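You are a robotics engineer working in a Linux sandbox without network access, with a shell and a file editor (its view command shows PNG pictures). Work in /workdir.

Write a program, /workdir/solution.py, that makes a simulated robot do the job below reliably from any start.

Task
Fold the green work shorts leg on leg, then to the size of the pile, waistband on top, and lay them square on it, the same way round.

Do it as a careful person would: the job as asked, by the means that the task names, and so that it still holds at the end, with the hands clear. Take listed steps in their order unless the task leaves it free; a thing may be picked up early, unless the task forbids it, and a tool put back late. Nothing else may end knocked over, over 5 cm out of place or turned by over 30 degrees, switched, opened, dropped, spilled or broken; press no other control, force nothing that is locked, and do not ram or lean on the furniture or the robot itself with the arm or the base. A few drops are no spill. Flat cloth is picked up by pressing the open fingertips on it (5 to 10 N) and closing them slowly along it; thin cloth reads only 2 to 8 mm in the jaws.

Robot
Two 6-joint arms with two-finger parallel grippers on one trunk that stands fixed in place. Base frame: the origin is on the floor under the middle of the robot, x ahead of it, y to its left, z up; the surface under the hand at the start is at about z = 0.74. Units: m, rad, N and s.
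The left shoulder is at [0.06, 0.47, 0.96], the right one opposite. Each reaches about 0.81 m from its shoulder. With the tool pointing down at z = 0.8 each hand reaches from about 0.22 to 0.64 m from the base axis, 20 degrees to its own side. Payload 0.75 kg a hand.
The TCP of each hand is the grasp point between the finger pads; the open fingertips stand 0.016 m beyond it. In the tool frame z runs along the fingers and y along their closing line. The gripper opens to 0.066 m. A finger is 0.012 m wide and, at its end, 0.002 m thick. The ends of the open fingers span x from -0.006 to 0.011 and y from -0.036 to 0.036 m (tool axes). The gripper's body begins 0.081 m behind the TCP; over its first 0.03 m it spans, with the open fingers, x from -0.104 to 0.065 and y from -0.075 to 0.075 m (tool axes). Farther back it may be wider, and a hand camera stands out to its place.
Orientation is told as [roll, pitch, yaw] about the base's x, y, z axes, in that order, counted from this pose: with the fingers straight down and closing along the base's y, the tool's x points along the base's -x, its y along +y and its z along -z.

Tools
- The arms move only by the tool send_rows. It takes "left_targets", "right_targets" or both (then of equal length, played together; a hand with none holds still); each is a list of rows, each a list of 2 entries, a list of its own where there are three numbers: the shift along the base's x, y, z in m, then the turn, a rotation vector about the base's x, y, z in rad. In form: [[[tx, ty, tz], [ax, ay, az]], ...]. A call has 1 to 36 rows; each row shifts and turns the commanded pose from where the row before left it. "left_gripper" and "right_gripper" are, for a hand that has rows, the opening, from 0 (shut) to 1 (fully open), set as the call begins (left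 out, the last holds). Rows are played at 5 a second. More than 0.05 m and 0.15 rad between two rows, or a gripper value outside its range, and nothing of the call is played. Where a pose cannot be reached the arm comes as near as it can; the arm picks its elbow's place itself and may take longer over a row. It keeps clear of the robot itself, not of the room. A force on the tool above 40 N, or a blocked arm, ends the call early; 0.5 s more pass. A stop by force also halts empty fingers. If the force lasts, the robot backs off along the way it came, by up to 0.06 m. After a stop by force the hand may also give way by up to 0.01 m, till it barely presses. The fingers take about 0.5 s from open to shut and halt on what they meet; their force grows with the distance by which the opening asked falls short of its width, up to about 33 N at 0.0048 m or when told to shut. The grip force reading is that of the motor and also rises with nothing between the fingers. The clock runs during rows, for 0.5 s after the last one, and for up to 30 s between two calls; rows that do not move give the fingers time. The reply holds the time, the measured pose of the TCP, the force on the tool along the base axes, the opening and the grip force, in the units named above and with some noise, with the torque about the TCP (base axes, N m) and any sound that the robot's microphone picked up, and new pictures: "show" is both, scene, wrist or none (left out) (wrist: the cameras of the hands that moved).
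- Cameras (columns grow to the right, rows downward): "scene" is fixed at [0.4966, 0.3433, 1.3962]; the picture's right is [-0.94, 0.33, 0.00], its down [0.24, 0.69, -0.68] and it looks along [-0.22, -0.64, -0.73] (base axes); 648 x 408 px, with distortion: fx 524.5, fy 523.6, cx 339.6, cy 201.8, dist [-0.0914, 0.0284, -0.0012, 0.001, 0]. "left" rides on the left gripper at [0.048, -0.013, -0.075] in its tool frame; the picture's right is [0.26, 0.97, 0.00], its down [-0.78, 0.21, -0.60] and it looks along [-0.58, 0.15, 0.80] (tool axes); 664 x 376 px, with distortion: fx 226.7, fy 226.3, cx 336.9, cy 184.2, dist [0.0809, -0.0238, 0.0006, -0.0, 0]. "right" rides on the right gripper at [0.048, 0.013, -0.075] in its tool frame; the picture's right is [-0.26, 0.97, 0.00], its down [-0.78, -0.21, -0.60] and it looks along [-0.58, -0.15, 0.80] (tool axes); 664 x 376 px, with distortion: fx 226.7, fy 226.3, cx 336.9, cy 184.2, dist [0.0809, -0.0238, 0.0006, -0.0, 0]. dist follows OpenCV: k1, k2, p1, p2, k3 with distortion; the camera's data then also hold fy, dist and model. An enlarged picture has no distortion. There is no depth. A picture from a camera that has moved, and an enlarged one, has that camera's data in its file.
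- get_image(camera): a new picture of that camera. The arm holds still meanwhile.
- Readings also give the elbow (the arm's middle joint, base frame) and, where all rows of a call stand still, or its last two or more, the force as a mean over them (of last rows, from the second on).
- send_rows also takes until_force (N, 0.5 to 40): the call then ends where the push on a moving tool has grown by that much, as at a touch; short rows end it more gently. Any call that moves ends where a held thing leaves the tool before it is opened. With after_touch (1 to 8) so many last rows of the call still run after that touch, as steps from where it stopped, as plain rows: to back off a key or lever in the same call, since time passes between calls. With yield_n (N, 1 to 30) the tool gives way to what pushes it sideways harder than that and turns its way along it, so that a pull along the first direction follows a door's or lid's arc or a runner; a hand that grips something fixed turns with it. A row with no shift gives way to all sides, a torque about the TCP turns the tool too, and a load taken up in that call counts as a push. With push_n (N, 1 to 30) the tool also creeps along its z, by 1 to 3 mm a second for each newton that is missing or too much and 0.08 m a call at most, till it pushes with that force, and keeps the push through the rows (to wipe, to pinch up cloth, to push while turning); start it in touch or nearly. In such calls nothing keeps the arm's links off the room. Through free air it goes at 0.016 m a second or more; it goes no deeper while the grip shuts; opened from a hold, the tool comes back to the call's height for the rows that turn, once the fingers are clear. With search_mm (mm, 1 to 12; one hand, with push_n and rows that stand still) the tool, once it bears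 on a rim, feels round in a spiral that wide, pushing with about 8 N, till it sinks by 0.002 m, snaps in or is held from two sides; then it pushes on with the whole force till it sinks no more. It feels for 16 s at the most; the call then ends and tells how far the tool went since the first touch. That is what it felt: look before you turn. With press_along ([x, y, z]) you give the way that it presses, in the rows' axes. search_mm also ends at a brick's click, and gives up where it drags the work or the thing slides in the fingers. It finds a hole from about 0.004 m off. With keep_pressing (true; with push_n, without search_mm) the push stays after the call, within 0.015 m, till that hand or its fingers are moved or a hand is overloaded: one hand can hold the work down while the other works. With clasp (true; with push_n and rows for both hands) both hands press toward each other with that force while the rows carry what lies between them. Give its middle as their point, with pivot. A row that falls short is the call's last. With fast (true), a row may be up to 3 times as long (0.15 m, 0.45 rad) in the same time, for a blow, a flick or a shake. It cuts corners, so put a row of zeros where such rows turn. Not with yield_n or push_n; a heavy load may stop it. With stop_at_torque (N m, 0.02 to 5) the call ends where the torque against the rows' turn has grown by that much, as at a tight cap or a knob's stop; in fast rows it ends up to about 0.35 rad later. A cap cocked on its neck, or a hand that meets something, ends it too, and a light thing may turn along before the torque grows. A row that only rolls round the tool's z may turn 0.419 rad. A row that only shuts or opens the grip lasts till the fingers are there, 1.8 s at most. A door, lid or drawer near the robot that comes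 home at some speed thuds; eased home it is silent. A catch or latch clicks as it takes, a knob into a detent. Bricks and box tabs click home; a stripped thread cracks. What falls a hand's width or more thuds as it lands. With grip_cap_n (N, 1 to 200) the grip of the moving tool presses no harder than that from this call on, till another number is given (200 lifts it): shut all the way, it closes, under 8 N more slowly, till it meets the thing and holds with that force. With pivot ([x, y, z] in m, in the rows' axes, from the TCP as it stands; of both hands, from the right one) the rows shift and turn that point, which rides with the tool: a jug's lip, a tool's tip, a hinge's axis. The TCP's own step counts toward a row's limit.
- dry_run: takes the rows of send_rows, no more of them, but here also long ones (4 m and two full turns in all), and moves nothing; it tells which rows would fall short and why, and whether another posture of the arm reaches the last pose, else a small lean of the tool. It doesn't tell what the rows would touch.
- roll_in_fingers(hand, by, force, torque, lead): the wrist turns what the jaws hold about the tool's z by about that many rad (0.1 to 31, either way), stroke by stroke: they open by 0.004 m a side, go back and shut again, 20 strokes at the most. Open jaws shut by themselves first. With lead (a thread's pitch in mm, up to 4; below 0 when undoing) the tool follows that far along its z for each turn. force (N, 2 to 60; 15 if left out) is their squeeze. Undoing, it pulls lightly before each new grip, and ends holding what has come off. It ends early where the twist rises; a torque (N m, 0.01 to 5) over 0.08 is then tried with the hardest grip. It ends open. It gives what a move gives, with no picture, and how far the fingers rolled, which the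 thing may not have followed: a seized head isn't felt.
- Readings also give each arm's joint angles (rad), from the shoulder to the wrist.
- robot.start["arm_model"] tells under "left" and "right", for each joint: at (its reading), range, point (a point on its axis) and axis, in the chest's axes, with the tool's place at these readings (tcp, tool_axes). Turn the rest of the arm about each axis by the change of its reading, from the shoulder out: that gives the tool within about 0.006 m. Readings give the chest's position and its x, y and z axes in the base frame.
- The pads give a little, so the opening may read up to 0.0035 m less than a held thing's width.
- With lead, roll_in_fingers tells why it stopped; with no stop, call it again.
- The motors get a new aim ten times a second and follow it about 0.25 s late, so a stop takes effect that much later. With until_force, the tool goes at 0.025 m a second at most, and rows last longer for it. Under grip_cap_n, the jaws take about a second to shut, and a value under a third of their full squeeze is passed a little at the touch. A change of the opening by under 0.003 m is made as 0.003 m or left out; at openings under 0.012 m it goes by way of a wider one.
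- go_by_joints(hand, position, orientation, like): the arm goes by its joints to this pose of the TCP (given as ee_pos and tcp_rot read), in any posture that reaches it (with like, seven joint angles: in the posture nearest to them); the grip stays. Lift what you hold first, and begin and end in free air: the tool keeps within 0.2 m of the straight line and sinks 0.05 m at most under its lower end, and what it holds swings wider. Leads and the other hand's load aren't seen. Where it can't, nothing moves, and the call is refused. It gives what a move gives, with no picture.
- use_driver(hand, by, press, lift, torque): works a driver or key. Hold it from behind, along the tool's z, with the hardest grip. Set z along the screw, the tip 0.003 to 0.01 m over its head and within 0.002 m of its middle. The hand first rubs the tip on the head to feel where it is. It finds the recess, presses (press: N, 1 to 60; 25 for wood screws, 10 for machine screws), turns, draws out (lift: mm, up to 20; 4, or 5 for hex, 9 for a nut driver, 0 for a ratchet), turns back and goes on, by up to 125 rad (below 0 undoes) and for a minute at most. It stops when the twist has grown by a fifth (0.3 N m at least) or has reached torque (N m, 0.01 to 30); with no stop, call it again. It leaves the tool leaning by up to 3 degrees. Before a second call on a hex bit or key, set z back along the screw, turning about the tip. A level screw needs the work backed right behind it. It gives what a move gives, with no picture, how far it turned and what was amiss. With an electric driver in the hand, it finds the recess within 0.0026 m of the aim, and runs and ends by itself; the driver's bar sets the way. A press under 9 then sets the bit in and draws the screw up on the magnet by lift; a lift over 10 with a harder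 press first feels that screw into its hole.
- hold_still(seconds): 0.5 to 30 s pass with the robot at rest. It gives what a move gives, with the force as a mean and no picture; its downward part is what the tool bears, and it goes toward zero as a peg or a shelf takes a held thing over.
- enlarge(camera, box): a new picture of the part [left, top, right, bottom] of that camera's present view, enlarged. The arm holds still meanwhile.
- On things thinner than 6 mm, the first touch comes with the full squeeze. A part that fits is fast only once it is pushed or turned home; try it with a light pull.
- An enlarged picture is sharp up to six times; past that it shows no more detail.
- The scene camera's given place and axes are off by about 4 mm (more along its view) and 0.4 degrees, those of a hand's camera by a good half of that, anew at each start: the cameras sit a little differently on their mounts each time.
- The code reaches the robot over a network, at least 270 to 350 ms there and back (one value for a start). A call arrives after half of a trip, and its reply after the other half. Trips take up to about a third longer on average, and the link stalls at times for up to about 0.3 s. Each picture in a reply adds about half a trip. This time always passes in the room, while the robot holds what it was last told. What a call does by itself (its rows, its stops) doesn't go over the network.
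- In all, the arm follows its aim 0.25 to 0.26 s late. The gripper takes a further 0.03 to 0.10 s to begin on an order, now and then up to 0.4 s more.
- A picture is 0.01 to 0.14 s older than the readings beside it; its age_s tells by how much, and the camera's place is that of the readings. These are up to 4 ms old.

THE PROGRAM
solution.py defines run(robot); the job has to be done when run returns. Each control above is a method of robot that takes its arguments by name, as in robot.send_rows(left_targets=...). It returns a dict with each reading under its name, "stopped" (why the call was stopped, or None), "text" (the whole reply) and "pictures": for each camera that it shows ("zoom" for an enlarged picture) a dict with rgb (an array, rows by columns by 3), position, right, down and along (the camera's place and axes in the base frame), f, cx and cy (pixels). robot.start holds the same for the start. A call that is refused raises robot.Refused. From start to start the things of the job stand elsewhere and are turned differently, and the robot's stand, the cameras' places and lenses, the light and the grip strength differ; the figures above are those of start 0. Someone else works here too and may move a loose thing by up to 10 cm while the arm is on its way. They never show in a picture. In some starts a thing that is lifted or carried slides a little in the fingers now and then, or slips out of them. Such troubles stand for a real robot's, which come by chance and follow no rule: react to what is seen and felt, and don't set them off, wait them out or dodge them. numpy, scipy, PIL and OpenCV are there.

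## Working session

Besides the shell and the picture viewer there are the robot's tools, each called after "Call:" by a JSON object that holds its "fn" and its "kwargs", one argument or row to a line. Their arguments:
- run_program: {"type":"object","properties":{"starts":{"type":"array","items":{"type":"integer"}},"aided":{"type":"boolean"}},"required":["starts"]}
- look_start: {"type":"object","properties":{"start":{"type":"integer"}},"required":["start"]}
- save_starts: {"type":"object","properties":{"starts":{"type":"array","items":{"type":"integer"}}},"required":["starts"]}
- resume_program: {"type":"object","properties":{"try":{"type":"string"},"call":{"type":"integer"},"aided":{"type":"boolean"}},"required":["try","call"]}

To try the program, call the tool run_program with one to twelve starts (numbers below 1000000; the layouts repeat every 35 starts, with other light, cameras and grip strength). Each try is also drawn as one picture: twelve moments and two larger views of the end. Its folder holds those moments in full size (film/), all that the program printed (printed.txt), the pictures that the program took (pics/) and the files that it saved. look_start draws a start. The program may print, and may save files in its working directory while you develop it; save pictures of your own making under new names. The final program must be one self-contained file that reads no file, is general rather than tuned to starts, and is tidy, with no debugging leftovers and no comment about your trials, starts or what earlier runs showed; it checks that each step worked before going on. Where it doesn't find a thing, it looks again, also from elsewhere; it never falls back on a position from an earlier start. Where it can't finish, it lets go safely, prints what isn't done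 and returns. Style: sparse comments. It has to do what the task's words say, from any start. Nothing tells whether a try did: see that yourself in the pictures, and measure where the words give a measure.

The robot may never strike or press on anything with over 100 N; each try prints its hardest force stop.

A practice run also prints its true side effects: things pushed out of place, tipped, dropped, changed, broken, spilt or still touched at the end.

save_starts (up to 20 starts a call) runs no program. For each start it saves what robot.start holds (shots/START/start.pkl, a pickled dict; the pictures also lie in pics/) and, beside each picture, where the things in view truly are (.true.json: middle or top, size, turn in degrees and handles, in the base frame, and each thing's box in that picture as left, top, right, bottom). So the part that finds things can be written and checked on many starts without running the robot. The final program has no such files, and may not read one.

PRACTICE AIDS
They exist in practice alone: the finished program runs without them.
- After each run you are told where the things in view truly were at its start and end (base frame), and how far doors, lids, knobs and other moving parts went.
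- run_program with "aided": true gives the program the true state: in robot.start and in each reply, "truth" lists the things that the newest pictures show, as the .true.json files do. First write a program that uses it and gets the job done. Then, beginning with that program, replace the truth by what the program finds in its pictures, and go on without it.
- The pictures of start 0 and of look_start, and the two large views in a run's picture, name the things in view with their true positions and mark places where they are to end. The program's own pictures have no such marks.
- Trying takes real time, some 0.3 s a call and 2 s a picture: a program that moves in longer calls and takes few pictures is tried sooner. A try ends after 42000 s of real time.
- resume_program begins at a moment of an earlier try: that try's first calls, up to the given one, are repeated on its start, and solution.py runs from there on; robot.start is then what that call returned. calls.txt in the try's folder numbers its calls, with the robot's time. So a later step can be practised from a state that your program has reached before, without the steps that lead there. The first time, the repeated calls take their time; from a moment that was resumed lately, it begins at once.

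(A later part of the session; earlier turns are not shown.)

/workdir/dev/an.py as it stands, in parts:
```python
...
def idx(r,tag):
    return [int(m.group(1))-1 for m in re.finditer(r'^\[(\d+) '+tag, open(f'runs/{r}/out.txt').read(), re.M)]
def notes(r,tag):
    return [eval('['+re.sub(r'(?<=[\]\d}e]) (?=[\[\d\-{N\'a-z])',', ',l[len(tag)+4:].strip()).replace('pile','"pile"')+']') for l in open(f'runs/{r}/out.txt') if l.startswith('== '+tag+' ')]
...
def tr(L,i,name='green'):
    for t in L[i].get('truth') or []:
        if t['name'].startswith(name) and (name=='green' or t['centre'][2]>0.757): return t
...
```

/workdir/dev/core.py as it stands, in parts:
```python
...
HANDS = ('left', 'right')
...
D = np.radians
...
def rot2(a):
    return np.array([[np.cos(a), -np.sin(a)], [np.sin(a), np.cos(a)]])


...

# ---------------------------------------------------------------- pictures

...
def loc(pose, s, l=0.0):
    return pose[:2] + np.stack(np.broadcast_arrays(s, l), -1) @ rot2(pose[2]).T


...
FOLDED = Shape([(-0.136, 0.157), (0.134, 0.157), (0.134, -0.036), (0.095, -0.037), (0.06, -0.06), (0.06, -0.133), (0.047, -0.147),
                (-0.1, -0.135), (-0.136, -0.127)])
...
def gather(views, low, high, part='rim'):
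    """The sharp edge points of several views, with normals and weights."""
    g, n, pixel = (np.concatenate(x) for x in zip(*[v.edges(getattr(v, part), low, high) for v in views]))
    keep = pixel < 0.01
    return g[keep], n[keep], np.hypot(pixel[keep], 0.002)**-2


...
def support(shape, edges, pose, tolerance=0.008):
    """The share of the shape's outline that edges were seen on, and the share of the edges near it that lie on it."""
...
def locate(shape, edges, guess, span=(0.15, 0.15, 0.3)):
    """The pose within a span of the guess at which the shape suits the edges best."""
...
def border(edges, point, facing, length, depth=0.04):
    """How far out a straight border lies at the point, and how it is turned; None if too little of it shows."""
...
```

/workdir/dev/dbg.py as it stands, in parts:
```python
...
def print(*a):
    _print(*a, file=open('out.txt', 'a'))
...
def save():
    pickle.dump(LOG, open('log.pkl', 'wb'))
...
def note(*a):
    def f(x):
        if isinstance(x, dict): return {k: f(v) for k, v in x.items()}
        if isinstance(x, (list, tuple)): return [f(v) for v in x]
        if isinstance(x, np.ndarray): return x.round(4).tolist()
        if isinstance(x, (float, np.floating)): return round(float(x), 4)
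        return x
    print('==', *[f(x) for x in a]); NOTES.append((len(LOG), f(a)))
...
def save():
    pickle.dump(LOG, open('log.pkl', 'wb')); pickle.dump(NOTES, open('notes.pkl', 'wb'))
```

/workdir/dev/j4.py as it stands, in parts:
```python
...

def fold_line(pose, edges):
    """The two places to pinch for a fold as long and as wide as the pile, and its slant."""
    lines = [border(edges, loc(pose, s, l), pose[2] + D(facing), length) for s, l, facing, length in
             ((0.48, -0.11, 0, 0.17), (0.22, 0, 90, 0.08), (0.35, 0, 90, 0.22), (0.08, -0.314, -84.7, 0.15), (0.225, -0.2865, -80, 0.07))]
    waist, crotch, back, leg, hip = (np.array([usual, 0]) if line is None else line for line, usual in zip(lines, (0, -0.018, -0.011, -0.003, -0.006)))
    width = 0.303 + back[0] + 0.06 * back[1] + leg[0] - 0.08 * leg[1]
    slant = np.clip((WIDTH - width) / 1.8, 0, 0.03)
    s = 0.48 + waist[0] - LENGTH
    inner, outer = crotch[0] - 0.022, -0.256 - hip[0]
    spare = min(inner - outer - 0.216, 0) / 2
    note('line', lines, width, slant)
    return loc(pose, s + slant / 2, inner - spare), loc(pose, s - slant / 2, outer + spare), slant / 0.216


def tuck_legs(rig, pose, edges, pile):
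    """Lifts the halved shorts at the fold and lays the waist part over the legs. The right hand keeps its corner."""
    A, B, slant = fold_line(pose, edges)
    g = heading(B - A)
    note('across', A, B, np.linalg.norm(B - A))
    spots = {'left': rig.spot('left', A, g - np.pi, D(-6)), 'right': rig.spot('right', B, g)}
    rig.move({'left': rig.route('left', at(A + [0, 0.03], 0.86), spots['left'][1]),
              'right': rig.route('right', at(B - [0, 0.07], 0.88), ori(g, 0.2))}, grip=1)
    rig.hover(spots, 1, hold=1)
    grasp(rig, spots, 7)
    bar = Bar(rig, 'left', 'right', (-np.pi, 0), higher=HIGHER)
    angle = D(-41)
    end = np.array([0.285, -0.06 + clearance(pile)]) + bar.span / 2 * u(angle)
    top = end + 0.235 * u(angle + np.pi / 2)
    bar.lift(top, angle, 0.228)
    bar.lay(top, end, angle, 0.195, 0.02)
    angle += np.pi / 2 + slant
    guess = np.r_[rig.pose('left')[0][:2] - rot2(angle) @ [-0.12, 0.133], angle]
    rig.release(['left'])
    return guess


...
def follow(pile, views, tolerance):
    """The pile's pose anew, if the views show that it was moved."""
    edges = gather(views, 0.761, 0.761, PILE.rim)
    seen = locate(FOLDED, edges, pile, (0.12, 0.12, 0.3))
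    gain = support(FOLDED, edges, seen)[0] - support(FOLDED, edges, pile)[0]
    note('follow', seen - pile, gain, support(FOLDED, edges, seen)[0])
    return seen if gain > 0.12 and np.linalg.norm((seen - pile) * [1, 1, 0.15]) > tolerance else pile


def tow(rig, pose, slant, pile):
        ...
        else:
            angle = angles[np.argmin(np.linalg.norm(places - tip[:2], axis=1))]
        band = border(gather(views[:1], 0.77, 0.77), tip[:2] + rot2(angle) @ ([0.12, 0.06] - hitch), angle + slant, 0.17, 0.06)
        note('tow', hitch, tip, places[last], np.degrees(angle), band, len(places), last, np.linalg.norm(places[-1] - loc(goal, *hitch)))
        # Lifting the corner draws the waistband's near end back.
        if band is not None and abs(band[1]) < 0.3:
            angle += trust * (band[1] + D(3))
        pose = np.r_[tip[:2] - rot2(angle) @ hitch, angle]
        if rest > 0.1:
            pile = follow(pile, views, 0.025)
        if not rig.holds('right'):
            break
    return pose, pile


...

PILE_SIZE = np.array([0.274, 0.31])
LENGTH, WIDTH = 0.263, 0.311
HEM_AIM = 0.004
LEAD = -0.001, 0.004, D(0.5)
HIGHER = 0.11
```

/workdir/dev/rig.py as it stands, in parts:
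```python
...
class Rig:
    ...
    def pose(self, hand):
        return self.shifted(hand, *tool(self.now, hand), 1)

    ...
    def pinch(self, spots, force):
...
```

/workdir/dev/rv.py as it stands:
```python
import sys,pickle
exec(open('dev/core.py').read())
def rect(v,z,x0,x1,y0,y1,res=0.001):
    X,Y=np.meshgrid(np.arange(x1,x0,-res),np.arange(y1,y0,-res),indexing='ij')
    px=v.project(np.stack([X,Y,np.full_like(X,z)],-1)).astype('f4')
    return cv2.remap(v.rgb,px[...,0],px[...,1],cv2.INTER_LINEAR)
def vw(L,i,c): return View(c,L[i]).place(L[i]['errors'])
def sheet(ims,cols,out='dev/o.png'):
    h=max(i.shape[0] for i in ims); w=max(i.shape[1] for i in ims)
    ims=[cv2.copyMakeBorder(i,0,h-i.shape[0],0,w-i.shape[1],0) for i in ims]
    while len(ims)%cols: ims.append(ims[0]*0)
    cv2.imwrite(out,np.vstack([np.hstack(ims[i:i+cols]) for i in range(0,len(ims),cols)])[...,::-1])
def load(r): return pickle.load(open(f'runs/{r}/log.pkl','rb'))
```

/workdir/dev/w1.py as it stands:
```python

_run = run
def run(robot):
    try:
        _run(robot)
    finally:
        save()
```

View /workdir/dev/o.png

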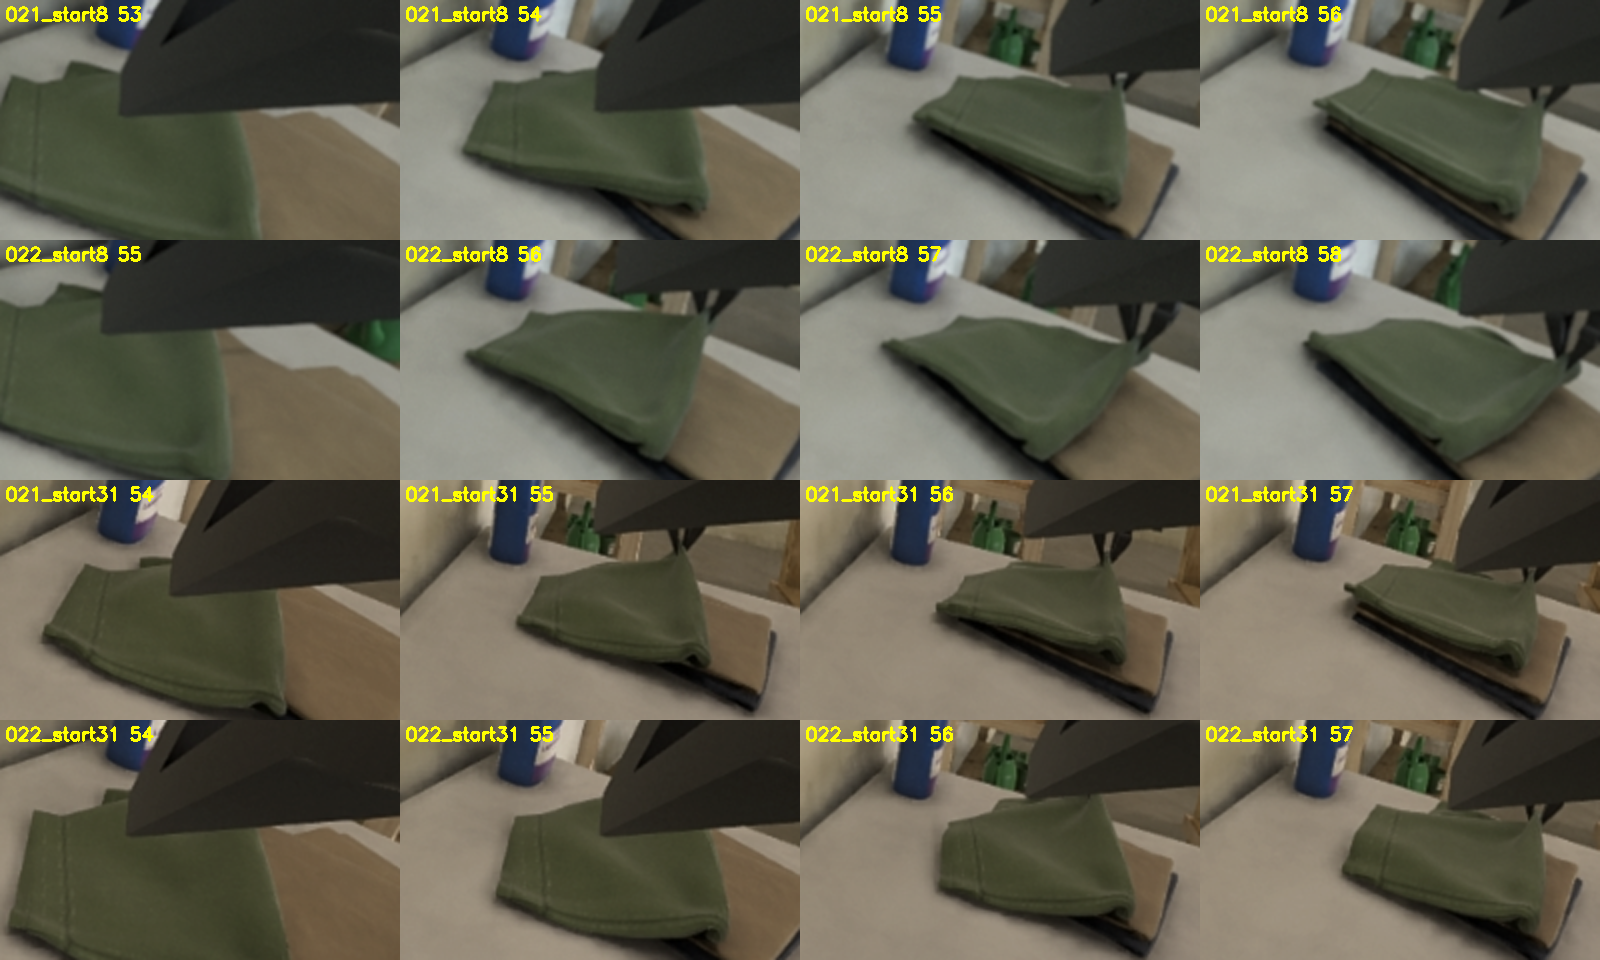

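```bash
cd /workdir; python3 /tmp/h1.py 022 | cut -c1-260; python3 /tmp/k8.py 022 | cut -c1-200
```

```text
0 bare [[0.0, 0.0]] pred [292, 18] pk [281, 300] hitch [-118, -92] | end [272, 297] [-9, 8] 1.6 | true [264, 304] w/f/s/o [-9, -5, -4, -9] top 0.808 
1 bare [[0.0, 0.0]] pred [295, 17] pk [278, 304] hitch [-117, -98] | end [275, 302] [-7, 8] 0.3 | true [256, 298] w/f/s/o [-7, -14, -6, -13] top 0.82 
3 bare [[0.0, 0.0]] pred [294, 10] pk [283, 308] hitch [-110, -92] | end [282, 305] [0, 2] 0.2 | true [274, 312] w/f/s/o [4, -8, -9, 5] top 0.809 
6 bare [[0.0, 0.0]] pred [294, 10] pk [281, 296] hitch [-106, -95] | end [278, 296] [4, 10] 0.2 | true [273, 299] w/f/s/o [7, -12, -7, -11] top 0.812 
7 bare [[0.0, 0.0]] pred [291, 19] pk [275, 306] hitch [-118, -94] | end [275, 296] [-12, 7] 0.3 | true [264, 305] w/f/s/o [-15, 1, -7, -5] top 0.813 
8 bare [[0.0, 0.0]] pred [292, 19] pk [278, 305] hitch [-111, -91] | end [272, 295] [2, -2] -8.9 | true [267, 302] w/f/s/o [35, -46, -11, -4] top 0.81 le (they lie 0.003 m and -9 degrees off the pile).
9 bare [[0.0, 0.0]] pred [279, 26] pk [278, 317] hitch [-109, -91] | end [284, 315] [-6, 20] 5.0 | true [272, 332] w/f/s/o [0, -6, 21, -6] top 0.806 
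11 bare [[0.0, 0.0]] pred [293, 18] pk [277, 306] hitch [-102, -92] | end [268, 299] [0, 4] 0.0 | true [264, 302] w/f/s/o [-2, -12, -10, -5] top 0.813 
17 bare [[0.0, 0.0]] pred [294, 10] pk [272, 298] hitch [-103, -90] | end [270, 290] [-5, 9] -0.6 | true [268, 292] w/f/s/o [-8, -2, -13, -12] top 0.815 
19 bare [[0.0, 0.0]] pred [292, 11] pk [285, 291] hitch [-113, -95] | end [278, 284] [-8, 16] 2.8 | true [290, 286] w/f/s/o [-4, 16, -2, -29] top 0.812 pile (the folded shorts measure 0.278 by 0.284 m).
28 bare [[0.0, 0.0]] pred [295, 9] pk [282, 292] hitch [-109, -94] | end [278, 295] [-6, 6] 2.2 | true [271, 297] w/f/s/o [-3, -5, -9, -11] top 0.81 
31 bare [[0.0, 0.0]] pred [290, 12] pk [276, 316] hitch [-109, -90] | end [272, 311] [-4, 23] 2.9 | true [257, 329] w/f/s/o [-2, -19, 23, -10] top 0.812 
mean [268, 305, 0, -9, -3, -9, 0] sd [9, 13, 12, 14, 11, 8, 3]
022_start0 -10 [[-4, -3, -6], [-2, -2, -6], [4, 3, None], [3, 3, None], [3, 2, None]]
022_start1 8 [[3, 4, 1], [0, 1, -4], [1, 2, -3], [3, 3, -2], [2, 3, -4]]
022_start3 -2 [[-3, -3, -4], [-2, -3, -4], [1, 0, -3], [0, 0, None], [0, 0, None]]
022_start6 -5 [[-4, -4, -4], [-3, -3, -5], [2, 2, None], [2, 3, None], [1, 2, None]]
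022_start7 21 [[5, 5, 4], [-1, -1, -4], [1, 1, -3], [2, 3, 0], [2, 3, None]]
022_start8 -19 [[-7, -7, -7], [4, 2, 7], [-5, -6, None], [-4, -6, -4], [-6, -6, None]]
022_start9 -4 [[5, 4, 4], [1, -1, -2], [2, 1, -5], [4, 3, None], [6, 5, None]]
022_start11 -7 [[2, 2, 2], [-5, -6, -9], [2, 1, -2], [3, 2, 1], [2, 1, None]]
022_start17 -3 [[-7, -7, -9], [-4, -4, -9], [1, 1, -2], [2, 1, 0], [0, 0, None]]
022_start19 -8 [[-10, -7, -12], [0, 3, -1], [1, 3, -4], [3, 5, 1], [4, 6, 1]]
022_start28 -7 [[5, 5, 5], [-2, -2, -4], [1, 0, -1], [2, 1, 0], [2, 1, None]]
022_start31 -17 [[-2, -2, -2], [-2, -2, -3], [1, 1, -5], [4, 4, None], [5, 4, 3]]
```

View /workdir/dev/o.png

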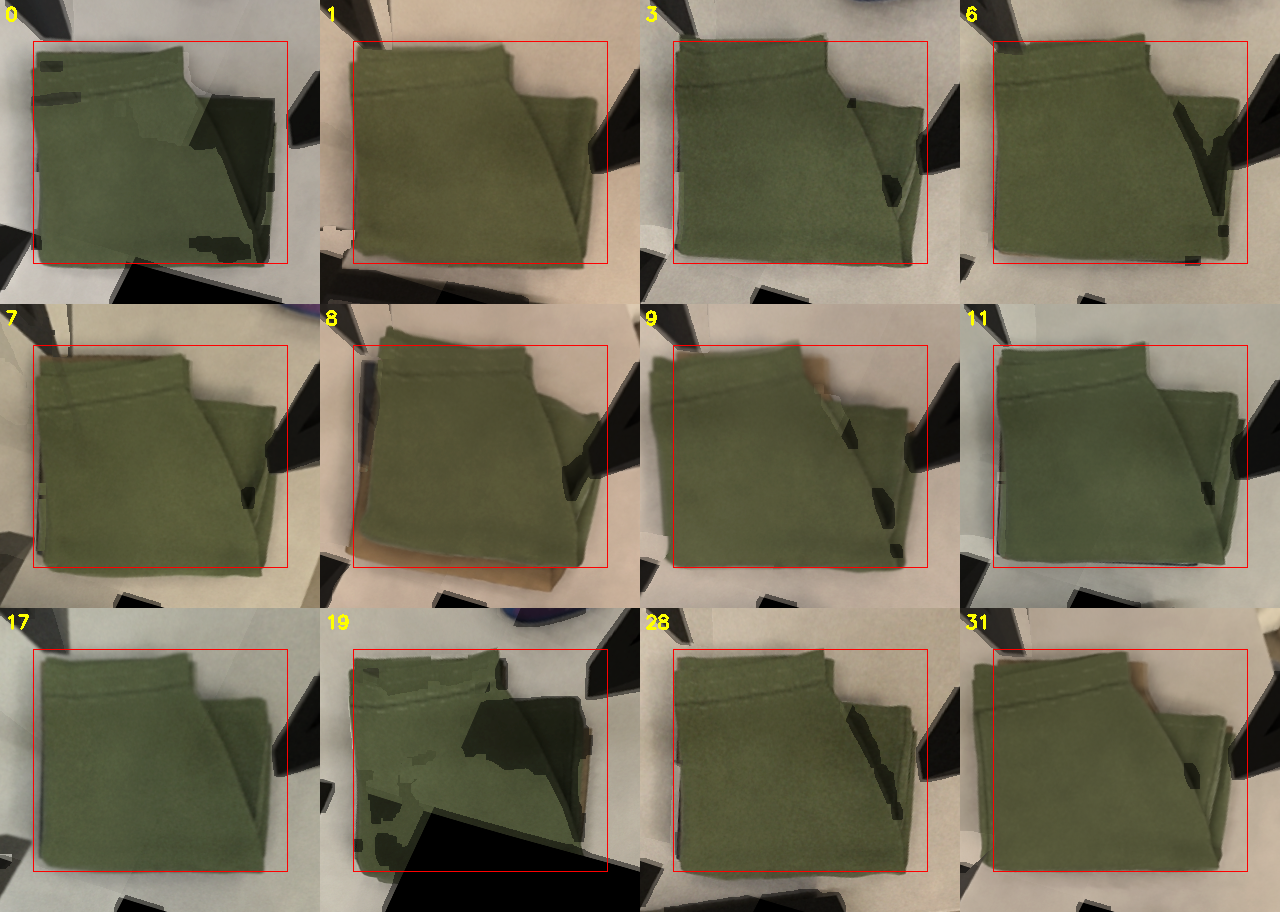

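```bash
cd /workdir; cat > /tmp/p2.py <<'E'
exec(open('dev/an.py').read())
import glob
mm=lambda x:np.round(1000*np.array(x)).astype(int).tolist()
R=[]
for b in sys.argv[1:]:
  for d in sorted(glob.glob(f'runs/{b}_start*'),key=lambda d:int(d.split('start')[1])):
    r=d[5:]; L=load(r); NN=pickle.load(open(d+'/notes.pkl','rb')); N={a[0]:(i,a) for i,a in NN}
    if 'end' not in N or idx(r,'hover<take_corner'): continue
    t=tr(L,len(L)-1)
    if not t: continue
    P=[tr(L,i,'folded') for i in range(len(L)) if tr(L,i,'folded')][-1]
    g=lambda q:((np.array(q)[...,:2]-P['centre'][:2])@rot2(D(P['yaw']+90)))
    allp=g(t['corners']+t['own_corners']+[t['neck']]); lo,hi=allp.min(0),allp.max(0)
    ln=N['line'][1]; pk=N['package'][1]; e=N['end'][1]
    lines=np.array([x if x is not None else [np.nan,np.nan] for x in ln[1]])
    print(r,'lines',mm(lines[:,0]),np.round(np.degrees(lines[:,1])).astype(int).tolist(),'pred',mm(ln[2:4]),'pk',mm(pk[2]),round(np.degrees(pk[3])),'end',mm(e[3]),'true',mm(hi-lo),mm(t['size'][:2]) if 'size' in t else '')
    R.append([*lines[:,0],*lines[:,1],ln[2],ln[3],*pk[2],pk[3],*e[3],*(hi-lo)])
np.save('/tmp/R.npy',np.array(R)); print(t)
E
python3 /tmp/p2.py 021 022 2>&1 | cut -c1-900
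```

```text
021_start2 lines [-3, -20, -13, -3, -6] [4, 5, 5, 3, -2] pred [289, 12] pk [281, 291] 2 end [281, 288] true [275, 295] 
021_start4 lines [-4, -20, -16, -3, -3] [4, 3, 4, 0, 0] pred [288, 13] pk [284, 289] 0 end [280, 292] true [262, 282] 
021_start8 lines [-2, -18, -13, -7, -3] [4, 5, 3, -3, -2] pred [290, 12] pk [279, 287] 0 end [275, 290] true [276, 290] 
021_start10 lines [-1, -17, -13, -2, -5] [3, 6, 2, 1, -3] pred [288, 12] pk [271, 296] 1 end [274, 299] true [269, 303] 
021_start12 lines [-2, -22, -18, -4, -2] [1, 3, 2, -1, -4] pred [285, 14] pk [275, 294] 2 end [273, 291] true [272, 306] 
021_start13 lines [0, -20, -11, -3, -1] [5, 2, 6, -1, 0] pred [298, 7] pk [274, 294] 2 end [270, 295] true [272, 305] 
021_start16 lines [-3, -23, -15, -3, -3] [4, 8, 4, 1, -3] pred [288, 13] pk [282, 310] 0 end [280, 303] true [276, 296] 
021_start19 lines [0, -14, -10, -7, -10] [2, -3, 4, 0, 0] pred [291, 11] pk [284, 286] 0 end [271, 276] true [296, 295] 
021_start31 lines [-7, -10, -6, -5, -3] [0, 6, 0, 0, -5] pred [292, 11] pk [284, 297] 4 end [270, 297] true [289, 304] 
021_start33 lines [0, -14, -9, -8, -8] [3, 7, 2, 0, -1] pred [287, 13] pk [276, 299] 0 end [276, 286] true [270, 287] 
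021_start34 lines [2, -16, -9, -7, -2] [5, 5, 4, -3, -1] pred [296, 8] pk [278, 288] 0 end [274, 287] true [274, 293] 
022_start0 lines [-4, -20, -14, -6, 0] [3, 4, 3, -4, 0] pred [292, 18] pk [281, 300] 0 end [272, 297] true [264, 304] 
022_start1 lines [1, -17, -11, -3, -4] [1, 2, 5, -1, -2] pred [295, 17] pk [278, 304] 1 end [275, 302] true [256, 298] 
022_start3 lines [-4, -21, -12, -4, -1] [5, 1, 6, 0, 0] pred [294, 10] pk [283, 308] 2 end [282, 305] true [274, 312] 
022_start6 lines [-2, -16, -10, -1, -5] [6, 4, 4, 1, 1] pred [294, 10] pk [281, 296] 4 end [278, 296] true [273, 299] 
022_start7 lines [-1, -22, -14, -7, -1] [5, 2, 5, -3, -4] pred [291, 19] pk [275, 306] 1 end [275, 296] true [264, 305] 
022_start8 lines [-1, -18, -11, -8, -4] [5, 7, 3, -3, -1] pred [292, 19] pk [278, 305] 0 end [272, 295] true [267, 302] 
022_start9 lines [-3, -14, -9, -22, -13] [5, 0, 4, -1, -5] pred [279, 26] pk [278, 317] 3 end [284, 315] true [272, 332] 
022_start11 lines [-1, -16, -8, -7, -8] [4, 6, 4, 0, 2] pred [293, 18] pk [277, 306] 1 end [268, 299] true [264, 302] 
022_start17 lines [0, -19, -14, -2, -2] [3, 2, 5, -1, -1] pred [294, 10] pk [272, 298] 3 end [270, 290] true [268, 292] 
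022_start19 lines [1, -21, -13, -2, -3] [2, 3, 5, 1, -2] pred [292, 11] pk [285, 291] 0 end [278, 284] true [290, 286] 
022_start28 lines [-4, -15, -8, -5, -8] [6, 4, 5, 0, 0] pred [295, 9] pk [282, 292] 1 end [278, 295] true [271, 297] 
022_start31 lines [-8, -11, -4, -7, -2] [1, 7, 1, 2, -5] pred [290, 12] pk [276, 316] 3 end [272, 311] true [257, 329] 
{'name': 'green work shorts', 'centre': [0.429, -0.509, 0.782], 'corners': [[0.43, -0.702, 0.774], [0.603, -0.409, 0.783], [0.369, -0.357, 0.795], [0.289, -0.64, 0.783]], 'top_z': 0.812, 'own_corners': [[0.453, -0.688, 0.79], [0.43, -0.702, 0.774], [0.567, -0.598, 0.782], [0.569, -0.571, 0.774]], 'lies_open': 0.31, 'neck': [0.603, -0.409, 0.783]}
```

```bash
cd /workdir; python3 - <<'E'
exec(open('dev/an.py').read())
ims=[]
for n in (0,1,7,8,9,19,31,28,17):
    r=f'022_start{n}'
    L=load(r); i=idx(r,'look<look_down')[0]
    im=L[i]['pictures']['scene']['rgb']; im=np.clip(im*(190/np.percentile(im[...,1],85)),0,255).astype('u1')
    im=cv2.resize(im,None,fx=0.75,fy=0.75,interpolation=cv2.INTER_AREA); cv2.putText(im,r,(5,20),0,0.6,(255,255,0),2); ims.append(im)
sheet(ims,3)
E
```

```text
(no output)
```

View /workdir/dev/o.png

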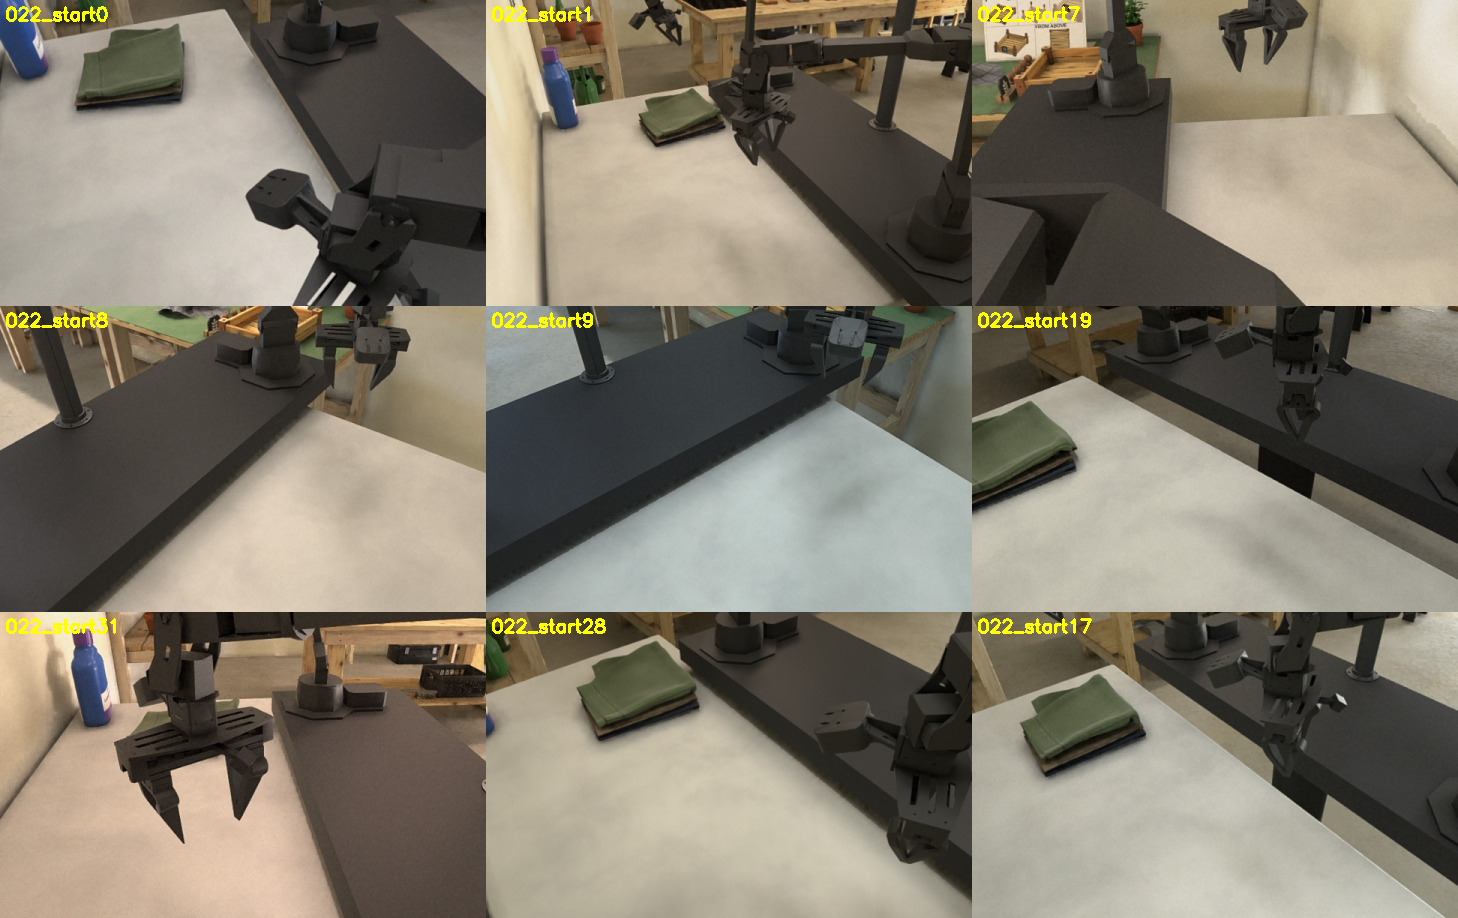

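```bash
cd /workdir; cat dev/rv.py; cat > /tmp/p3.py <<'E'
exec(open('dev/an.py').read())
import glob
mm=lambda x:np.round(1000*np.array(x)).astype(int).tolist()
for b in sys.argv[1:]:
  for d in sorted(glob.glob(f'runs/{b}_start*'),key=lambda d:int(d.split('start')[1])):
    r=d[5:]; L=load(r); NN=pickle.load(open(d+'/notes.pkl','rb')); N={a[0]:(i,a) for i,a in NN}
    if 'end' not in N: continue
    pile=np.array(N['halved'][1][5]); out=[]
    for i in idx(r,'tow<')[2:5]:
        views=[vw(L,i,h) for h in HANDS]
        edges = gather(views, 0.761, 0.761, 'tan_rim')
        seen = locate(FOLDED, edges, pile, (0.12, 0.12, 0.3))
        s=support(FOLDED, edges, seen)[0]; gain = s - support(FOLDED, edges, pile)[0]
        out.append((mm((seen-pile)[:2]),round(np.degrees(seen[2]-pile[2])),round(gain,2),round(s,2)))
    print(r,*out)
E
python3 /tmp/p3.py 021 022 2>&1 | cut -c1-200
```

```text
import sys,pickle
exec(open('dev/core.py').read())
def rect(v,z,x0,x1,y0,y1,res=0.001):
    X,Y=np.meshgrid(np.arange(x1,x0,-res),np.arange(y1,y0,-res),indexing='ij')
    px=v.project(np.stack([X,Y,np.full_like(X,z)],-1)).astype('f4')
    return cv2.remap(v.rgb,px[...,0],px[...,1],cv2.INTER_LINEAR)
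def vw(L,i,c): return View(c,L[i]).place(L[i]['errors'])
def sheet(ims,cols,out='dev/o.png'):
    h=max(i.shape[0] for i in ims); w=max(i.shape[1] for i in ims)
    ims=[cv2.copyMakeBorder(i,0,h-i.shape[0],0,w-i.shape[1],0) for i in ims]
    while len(ims)%cols: ims.append(ims[0]*0)
    cv2.imwrite(out,np.vstack([np.hstack(ims[i:i+cols]) for i in range(0,len(ims),cols)])[...,::-1])
def load(r): return pickle.load(open(f'runs/{r}/log.pkl','rb'))
Traceback (most recent call last):
  File "/tmp/p3.py", line 11, in <module>
    edges = gather(views, 0.761, 0.761, 'tan_rim')
  File "<string>", line 288, in gather
AttributeError: 'View' object has no attribute 'tan_rim'
```

```bash
cd /workdir; sed -i 's/views=\[vw(L,i,h) for h in HANDS\]/views=[vw(L,i,h).segment(W[h]) for h in HANDS]/; s/pile=np.array(N\[.halved.\]\[1\]\[5\]); out=\[\]/pile=np.array(N["halved"][1][5]); out=[]; S=pickle.load(open("shots\/"+r.split("start")[1]+"\/start.pkl","rb")); W={h:View(h,S).white() for h in HANDS}/' /tmp/p3.py; python3 /tmp/p3.py 021 022 2>&1 | cut -c1-200
```

```text
021_start2 ([-11, -107], -1, 0.1, 0.13) ([-12, -9], 3, 0.1, 0.16) ([1, 6], -5, 0.17, 0.29)
021_start4 ([-2, 1], 0, 0.0, 0.2) ([0, 1], 0, -0.0, 0.15) ([20, -1], 5, 0.04, 0.28)
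021_start8 ([4, 2], -1, -0.0, 0.31) ([-1, -13], -1, 0.02, 0.32) ([4, -4], 0, 0.04, 0.36)
021_start10 ([-9, -14], -2, 0.25, 0.3) ([-9, -10], 0, 0.11, 0.17) ([-9, -1], -1, 0.12, 0.27)
021_start12 ([-5, -12], 1, 0.08, 0.27) ([-2, -7], 0, 0.01, 0.17) ([-5, 2], 1, 0.04, 0.33)
021_start13 ([-3, 5], -1, -0.01, 0.3) ([-6, -23], -1, -0.03, 0.25) ([2, 14], -1, 0.17, 0.25)
021_start16 ([-2, -9], -1, -0.04, 0.28) ([-3, -5], 1, -0.0, 0.18) ([-2, 17], -3, 0.13, 0.15)
021_start19 ([-7, 4], 0, 0.17, 0.41) ([-6, 10], 1, 0.16, 0.5) ([-4, 9], 0, 0.07, 0.48)
021_start26 ([-2, 4], 0, 0.01, 0.18) ([-3, -94], -1, 0.01, 0.15) ([-2, 2], 2, 0.04, 0.44)
021_start31 ([-4, 3], 0, 0.0, 0.31) ([-3, 4], 0, -0.01, 0.34) ([-4, -1], 0, 0.0, 0.5)
021_start33 ([4, -25], 0, 0.0, 0.16) ([3, -3], -2, 0.01, 0.16) ([24, -5], 1, 0.18, 0.29)
021_start34 ([-2, -3], 0, -0.03, 0.25) ([-1, 1], 0, -0.0, 0.17) ([14, -3], 2, 0.07, 0.32)
022_start0 ([-2, 15], 0, 0.02, 0.15) ([-3, 1], 0, 0.02, 0.17) ([130, -152], 25, 0.08, 0.08)
022_start1 ([-10, 3], -1, -0.04, 0.17) ([-6, -17], -1, 0.12, 0.15) ([-3, 11], -3, 0.11, 0.14)
022_start3 ([-11, -76], 0, 0.2, 0.22) ([-7, -25], 0, 0.1, 0.23) ([-11, -149], -1, 0.06, 0.12)
022_start6 ([-7, -5], 0, 0.02, 0.2) ([-5, -7], -2, 0.05, 0.19) ([-16, -147], 2, 0.04, 0.1)
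022_start7 ([5, -15], -1, 0.02, 0.26) ([1, -2], 0, 0.0, 0.15) ([13, 6], 3, 0.12, 0.33)
022_start8 ([-20, 8], -12, 0.19, 0.36) ([-21, 3], -12, 0.18, 0.35) ([-17, 5], -12, 0.14, 0.4)
022_start9 ([-9, 3], 0, 0.24, 0.32) ([-18, -138], -1, 0.08, 0.15) ([-14, -107], 0, 0.05, 0.1)
022_start11 ([-5, -5], 1, 0.02, 0.16) ([-6, -35], 0, 0.0, 0.11) ([0, -4], 0, 0.0, 0.09)
022_start17 ([1, 17], 1, -0.02, 0.27) ([2, 7], 1, -0.0, 0.28) ([2, -1], 2, 0.02, 0.38)
022_start19 ([-8, 5], -1, 0.2, 0.34) ([-14, -47], 2, 0.01, 0.17) ([-24, -146], 2, 0.11, 0.15)
022_start28 ([-7, 2], -3, 0.0, 0.28) ([-25, -134], -1, 0.11, 0.13) ([-13, 11], 5, 0.07, 0.16)
022_start31 ([-5, 2], -1, 0.0, 0.32) ([-11, -22], -1, 0.04, 0.3) ([-39, -163], 7, 0.11, 0.19)
```

```bash
cd /workdir; for d in runs/022_start*; do echo $d $(grep "^== follow" $d/out.txt | sed 's/== follow//' | awk '{printf "%s | ", $0}'); done | cut -c1-200
```

```text
runs/022_start0 [0.0034, -0.0016, -0.0028] 0.0144 0.8151 | [0.0, 0.0035, -0.0134] 0.0 0.2226 | [-0.0064, 0.0069, 0.0023] 0.0628 0.2496 |
runs/022_start1 [0.0003, 0.0142, -0.0229] 0.1131 0.5171 | [-0.0076, -0.0084, -0.0924] -0.0467 0.3052 | [-0.0088, -0.005, -0.057] 0.0126 0.3519 |
runs/022_start11 [0.0027, -0.0112, 0.0381] 0.1688 0.4273 | [-0.0027, 0.0028, 0.003] 0.0036 0.3016 | [-0.0052, 0.0054, 0.0076] 0.061 0.3303 |
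runs/022_start17 [-0.0007, -0.0066, 0.0012] 0.0521 0.7325 | [0.0044, 0.0035, 0.033] 0.0377 0.2029 | [-0.0006, 0.009, 0.0018] -0.0108 0.289 |
runs/022_start19 [0.0036, 0.0135, -0.0114] 0.3088 0.7253 | [0.003, 0.0034, -0.0158] 0.0521 0.3645 | [-0.0077, 0.0015, -0.0414] 0.009 0.386 |
runs/022_start28 [0.0058, 0.0017, -0.0129] 0.0215 0.5961 | [0.0038, -0.0022, -0.0212] 0.0 0.2729 | [-0.0086, -0.0011, -0.0612] -0.0305 0.2352 |
runs/022_start3 [0.0023, 0.0001, -0.0082] 0.0126 0.4237 | [-0.0007, 0.0017, -0.0089] -0.0018 0.3752 | [-0.0086, 0.0026, -0.0407] 0.0054 0.325 |
runs/022_start31 [0.0034, -0.0154, 0.0063] 0.1741 0.4417 | [0.001, -0.0002, 0.004] 0.0 0.1921 | [-0.0036, -0.0017, -0.0565] 0.0072 0.377 |
runs/022_start6 [-0.0031, 0.0065, -0.0257] -0.0018 0.7415 | [0.0025, -0.0022, -0.0048] 0.0018 0.3178 | [-0.0046, -0.0069, -0.0881] 0.1562 0.3106 |
runs/022_start7 [-0.0129, -0.0004, -0.1627] -0.0036 0.2567 | [0.0012, -0.0032, -0.0695] 0.0108 0.3411 | [-0.0021, -0.0009, -0.0214] 0.0018 0.3429 |
runs/022_start8 [0.0046, 0.0074, 0.0161] 0.1293 0.4722 | [0.0055, 0.001, -0.0036] 0.018 0.3842 | [-0.0011, -0.0024, -0.0106] 0.0018 0.3806 |
runs/022_start9 [-0.002, 0.0116, -0.0221] 0.0646 0.298 | [-0.0061, 0.0002, -0.0211] 0.0018 0.3519 | [-0.0098, 0.0001, -0.0298] 0.1795 0.3627 |
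```

View /workdir/runs/022_start1/film.png

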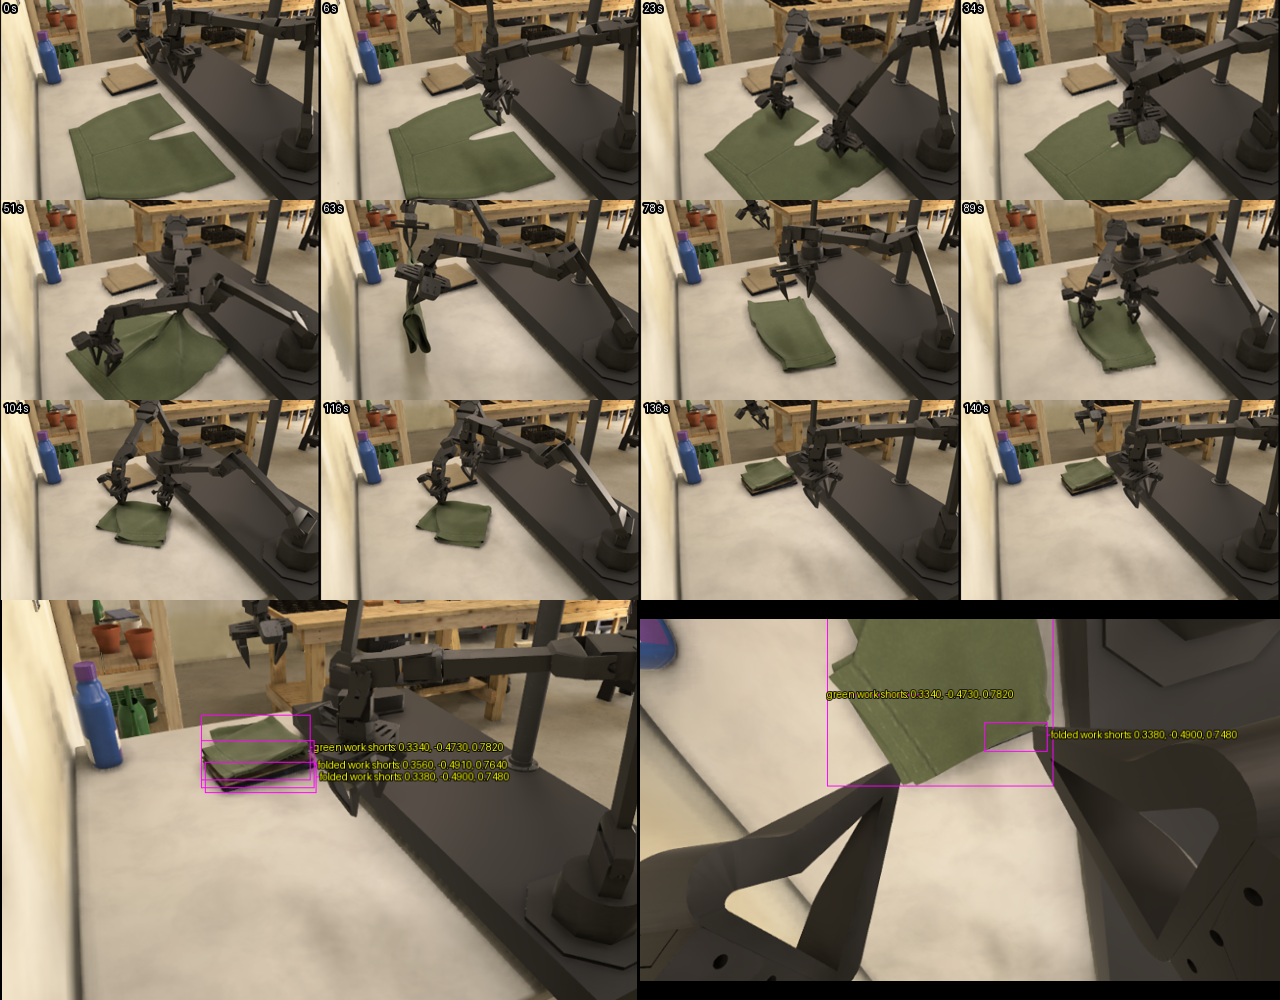

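```bash
cd /workdir; cp dev/j4.py dev/j5.py; python3 - <<'E'
p='dev/j5.py'; s=open(p).read()
a=s.index('def fold_line'); b=s.index('def tuck_legs')
s=s[:a]+'''def fold_line(pose, edges):
    """The two places to pinch. The fold is slanted to give back the width that the first fold's bend takes up."""
    lines = [border(edges, loc(pose, s, l), pose[2] + D(facing), length) for s, l, facing, length in
             ((0.48, -0.11, 0, 0.17), (0.22, 0, 90, 0.08), (0.225, -0.2865, -80, 0.07))]
    waist, crotch, hip = (usual if line is None else line[0] for line, usual in zip(lines, (0, -0.018, -0.006)))
    s = 0.48 + waist - LENGTH
    inner, outer = crotch - 0.022, -0.256 - hip
    spare = min(inner - outer - GRIP_SPAN, 0) / 2
    note('line', lines, 0, SLANT)
    return loc(pose, s + SLANT / 2, inner - spare), loc(pose, s - SLANT / 2, outer + spare)


'''+s[b:]
s=s.replace("    A, B, slant = fold_line(pose, edges)","    A, B = fold_line(pose, edges)")
s=s.replace("    angle += np.pi / 2 + slant\n","    angle += np.pi / 2 + SLANT / GRIP_SPAN\n")
s=s.replace('''    gain = support(FOLDED, edges, seen)[0] - support(FOLDED, edges, pile)[0]
    note('follow', seen - pile, gain, support(FOLDED, edges, seen)[0])
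    return seen if gain > 0.12 and np.linalg.norm((seen - pile) * [1, 1, 0.15]) > tolerance else pile
''','''    new, old = (support(FOLDED, edges, pose)[0] for pose in (seen, pile))
    note('follow', seen - pile, new - old, new)
    return seen if new > max(old + 0.12, 0.32) and np.linalg.norm((seen - pile) * [1, 1, 0.15]) > tolerance else pile
''')
s=s.replace("        if rest > 0.1:\n            pile = follow","        if rest:\n            pile = follow")
a=s.index('PILE_SIZE = np.array')
s=s[:a]+'''PILE_SIZE = np.array([0.274, 0.31])
LENGTH, SLANT, GRIP_SPAN = 0.266, 0.02, 0.216
HEM_AIM = 0.004
LEAD = 0.003, -0.001, D(-2)
HIGHER = 0.13
'''
open(p,'w').write(s)
E
diff dev/j4.py dev/j5.py | head -70; python3 dev/build.py dev/core.py dev/rig.py dev/dbg.py dev/j5.py dev/w1.py; cat /tmp/f5.py | head -30; python3 /tmp/f5.py 19 8 2>&1 | tail -5
```

```text
265c265
<     """The two places to pinch for a fold as long and as wide as the pile, and its slant."""
---
>     """The two places to pinch. The fold is slanted to give back the width that the first fold's bend takes up."""
267,275c267,273
<              ((0.48, -0.11, 0, 0.17), (0.22, 0, 90, 0.08), (0.35, 0, 90, 0.22), (0.08, -0.314, -84.7, 0.15), (0.225, -0.2865, -80, 0.07))]
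<     waist, crotch, back, leg, hip = (np.array([usual, 0]) if line is None else line for line, usual in zip(lines, (0, -0.018, -0.011, -0.003, -0.006)))
<     width = 0.303 + back[0] + 0.06 * back[1] + leg[0] - 0.08 * leg[1]
<     slant = np.clip((WIDTH - width) / 1.8, 0, 0.03)
<     s = 0.48 + waist[0] - LENGTH
<     inner, outer = crotch[0] - 0.022, -0.256 - hip[0]
<     spare = min(inner - outer - 0.216, 0) / 2
<     note('line', lines, width, slant)
<     return loc(pose, s + slant / 2, inner - spare), loc(pose, s - slant / 2, outer + spare), slant / 0.216
---
>              ((0.48, -0.11, 0, 0.17), (0.22, 0, 90, 0.08), (0.225, -0.2865, -80, 0.07))]
>     waist, crotch, hip = (usual if line is None else line[0] for line, usual in zip(lines, (0, -0.018, -0.006)))
>     s = 0.48 + waist - LENGTH
>     inner, outer = crotch - 0.022, -0.256 - hip
>     spare = min(inner - outer - GRIP_SPAN, 0) / 2
>     note('line', lines, 0, SLANT)
>     return loc(pose, s + SLANT / 2, inner - spare), loc(pose, s - SLANT / 2, outer + spare)
280c278
<     A, B, slant = fold_line(pose, edges)
---
>     A, B = fold_line(pose, edges)
294c292
<     angle += np.pi / 2 + slant
---
>     angle += np.pi / 2 + SLANT / GRIP_SPAN
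348,350c346,348
<     gain = support(FOLDED, edges, seen)[0] - support(FOLDED, edges, pile)[0]
<     note('follow', seen - pile, gain, support(FOLDED, edges, seen)[0])
<     return seen if gain > 0.12 and np.linalg.norm((seen - pile) * [1, 1, 0.15]) > tolerance else pile
---
>     new, old = (support(FOLDED, edges, pose)[0] for pose in (seen, pile))
>     note('follow', seen - pile, new - old, new)
>     return seen if new > max(old + 0.12, 0.32) and np.linalg.norm((seen - pile) * [1, 1, 0.15]) > tolerance else pile
377c375
<         if rest > 0.1:
---
>         if rest:
456c454
< LENGTH, WIDTH = 0.263, 0.311
---
> LENGTH, SLANT, GRIP_SPAN = 0.266, 0.02, 0.216
458,459c456,457
< LEAD = -0.001, 0.004, D(0.5)
< HIGHER = 0.11
---
> LEAD = 0.003, -0.001, D(-2)
> HIGHER = 0.13
import sys; sys.path.insert(0,'dev')
from fake import *
src=open('solution.py').read().replace('max(stayed) < 0.5','True')
VERB=len(sys.argv)==2
class Refused(Exception): pass
Fake.Refused=Refused
for s in sys.argv[1:]:
    g={}; exec(src,g); D=np.radians
    g['save']=lambda:None; g['print']=lambda *a:print(*a) if (VERB and not str(a[0]).startswith('    T')) or (len(a)>1 and a[1] in('tow','reach')) or len(a)==1 and a[0][:3] in('Not','The') else None
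    g['seam']=lambda v,q,l:(q,1); g['hem_edge']=lambda *a:-0.015; g['bare_beside']=lambda *a:0
    P={'0':[.515,-.634,-.175],'33':[.36,-.44,.17],'31':[.438,-.55,D(-16)],'19':[.611,-.426,D(-8)],'8':[.36,-.56,D(0)],'7':[.44,-.54,.37]}
    def survey(rig):
        p=np.array([.22,.04,0]); g['locate']=lambda sh,e,q,sp=0:q; g['refine']=lambda sh,e,q:q; g['border']=lambda *a:None; g['support']=lambda *a:(1,1)
        g['bounds']=lambda q,e:(q,np.array([.274,.31]),0.); return p,np.array(P[s])
    g['survey']=survey
    f=Fake(g,s); g['variant']=lambda r,t:8; g['run'](f); print('   t',f.t)
== tow [-0.1403, -0.0853] [0.3106, -0.6139, 0.83] [0.3106, -0.6139] 8.1259 None 4 0 0.0046
== tow [-0.1403, -0.0853] [0.2631, -0.6238, 0.8125] [0.2631, -0.6238] 0.2816 None 4 1 0.0045
== tow [-0.1403, -0.0853] [0.2241, -0.6427, 0.797] [0.2241, -0.6427] -2.0 None 4 3 0.0045
The shorts lie folded on the pile.
   t 108.59999999999998
```

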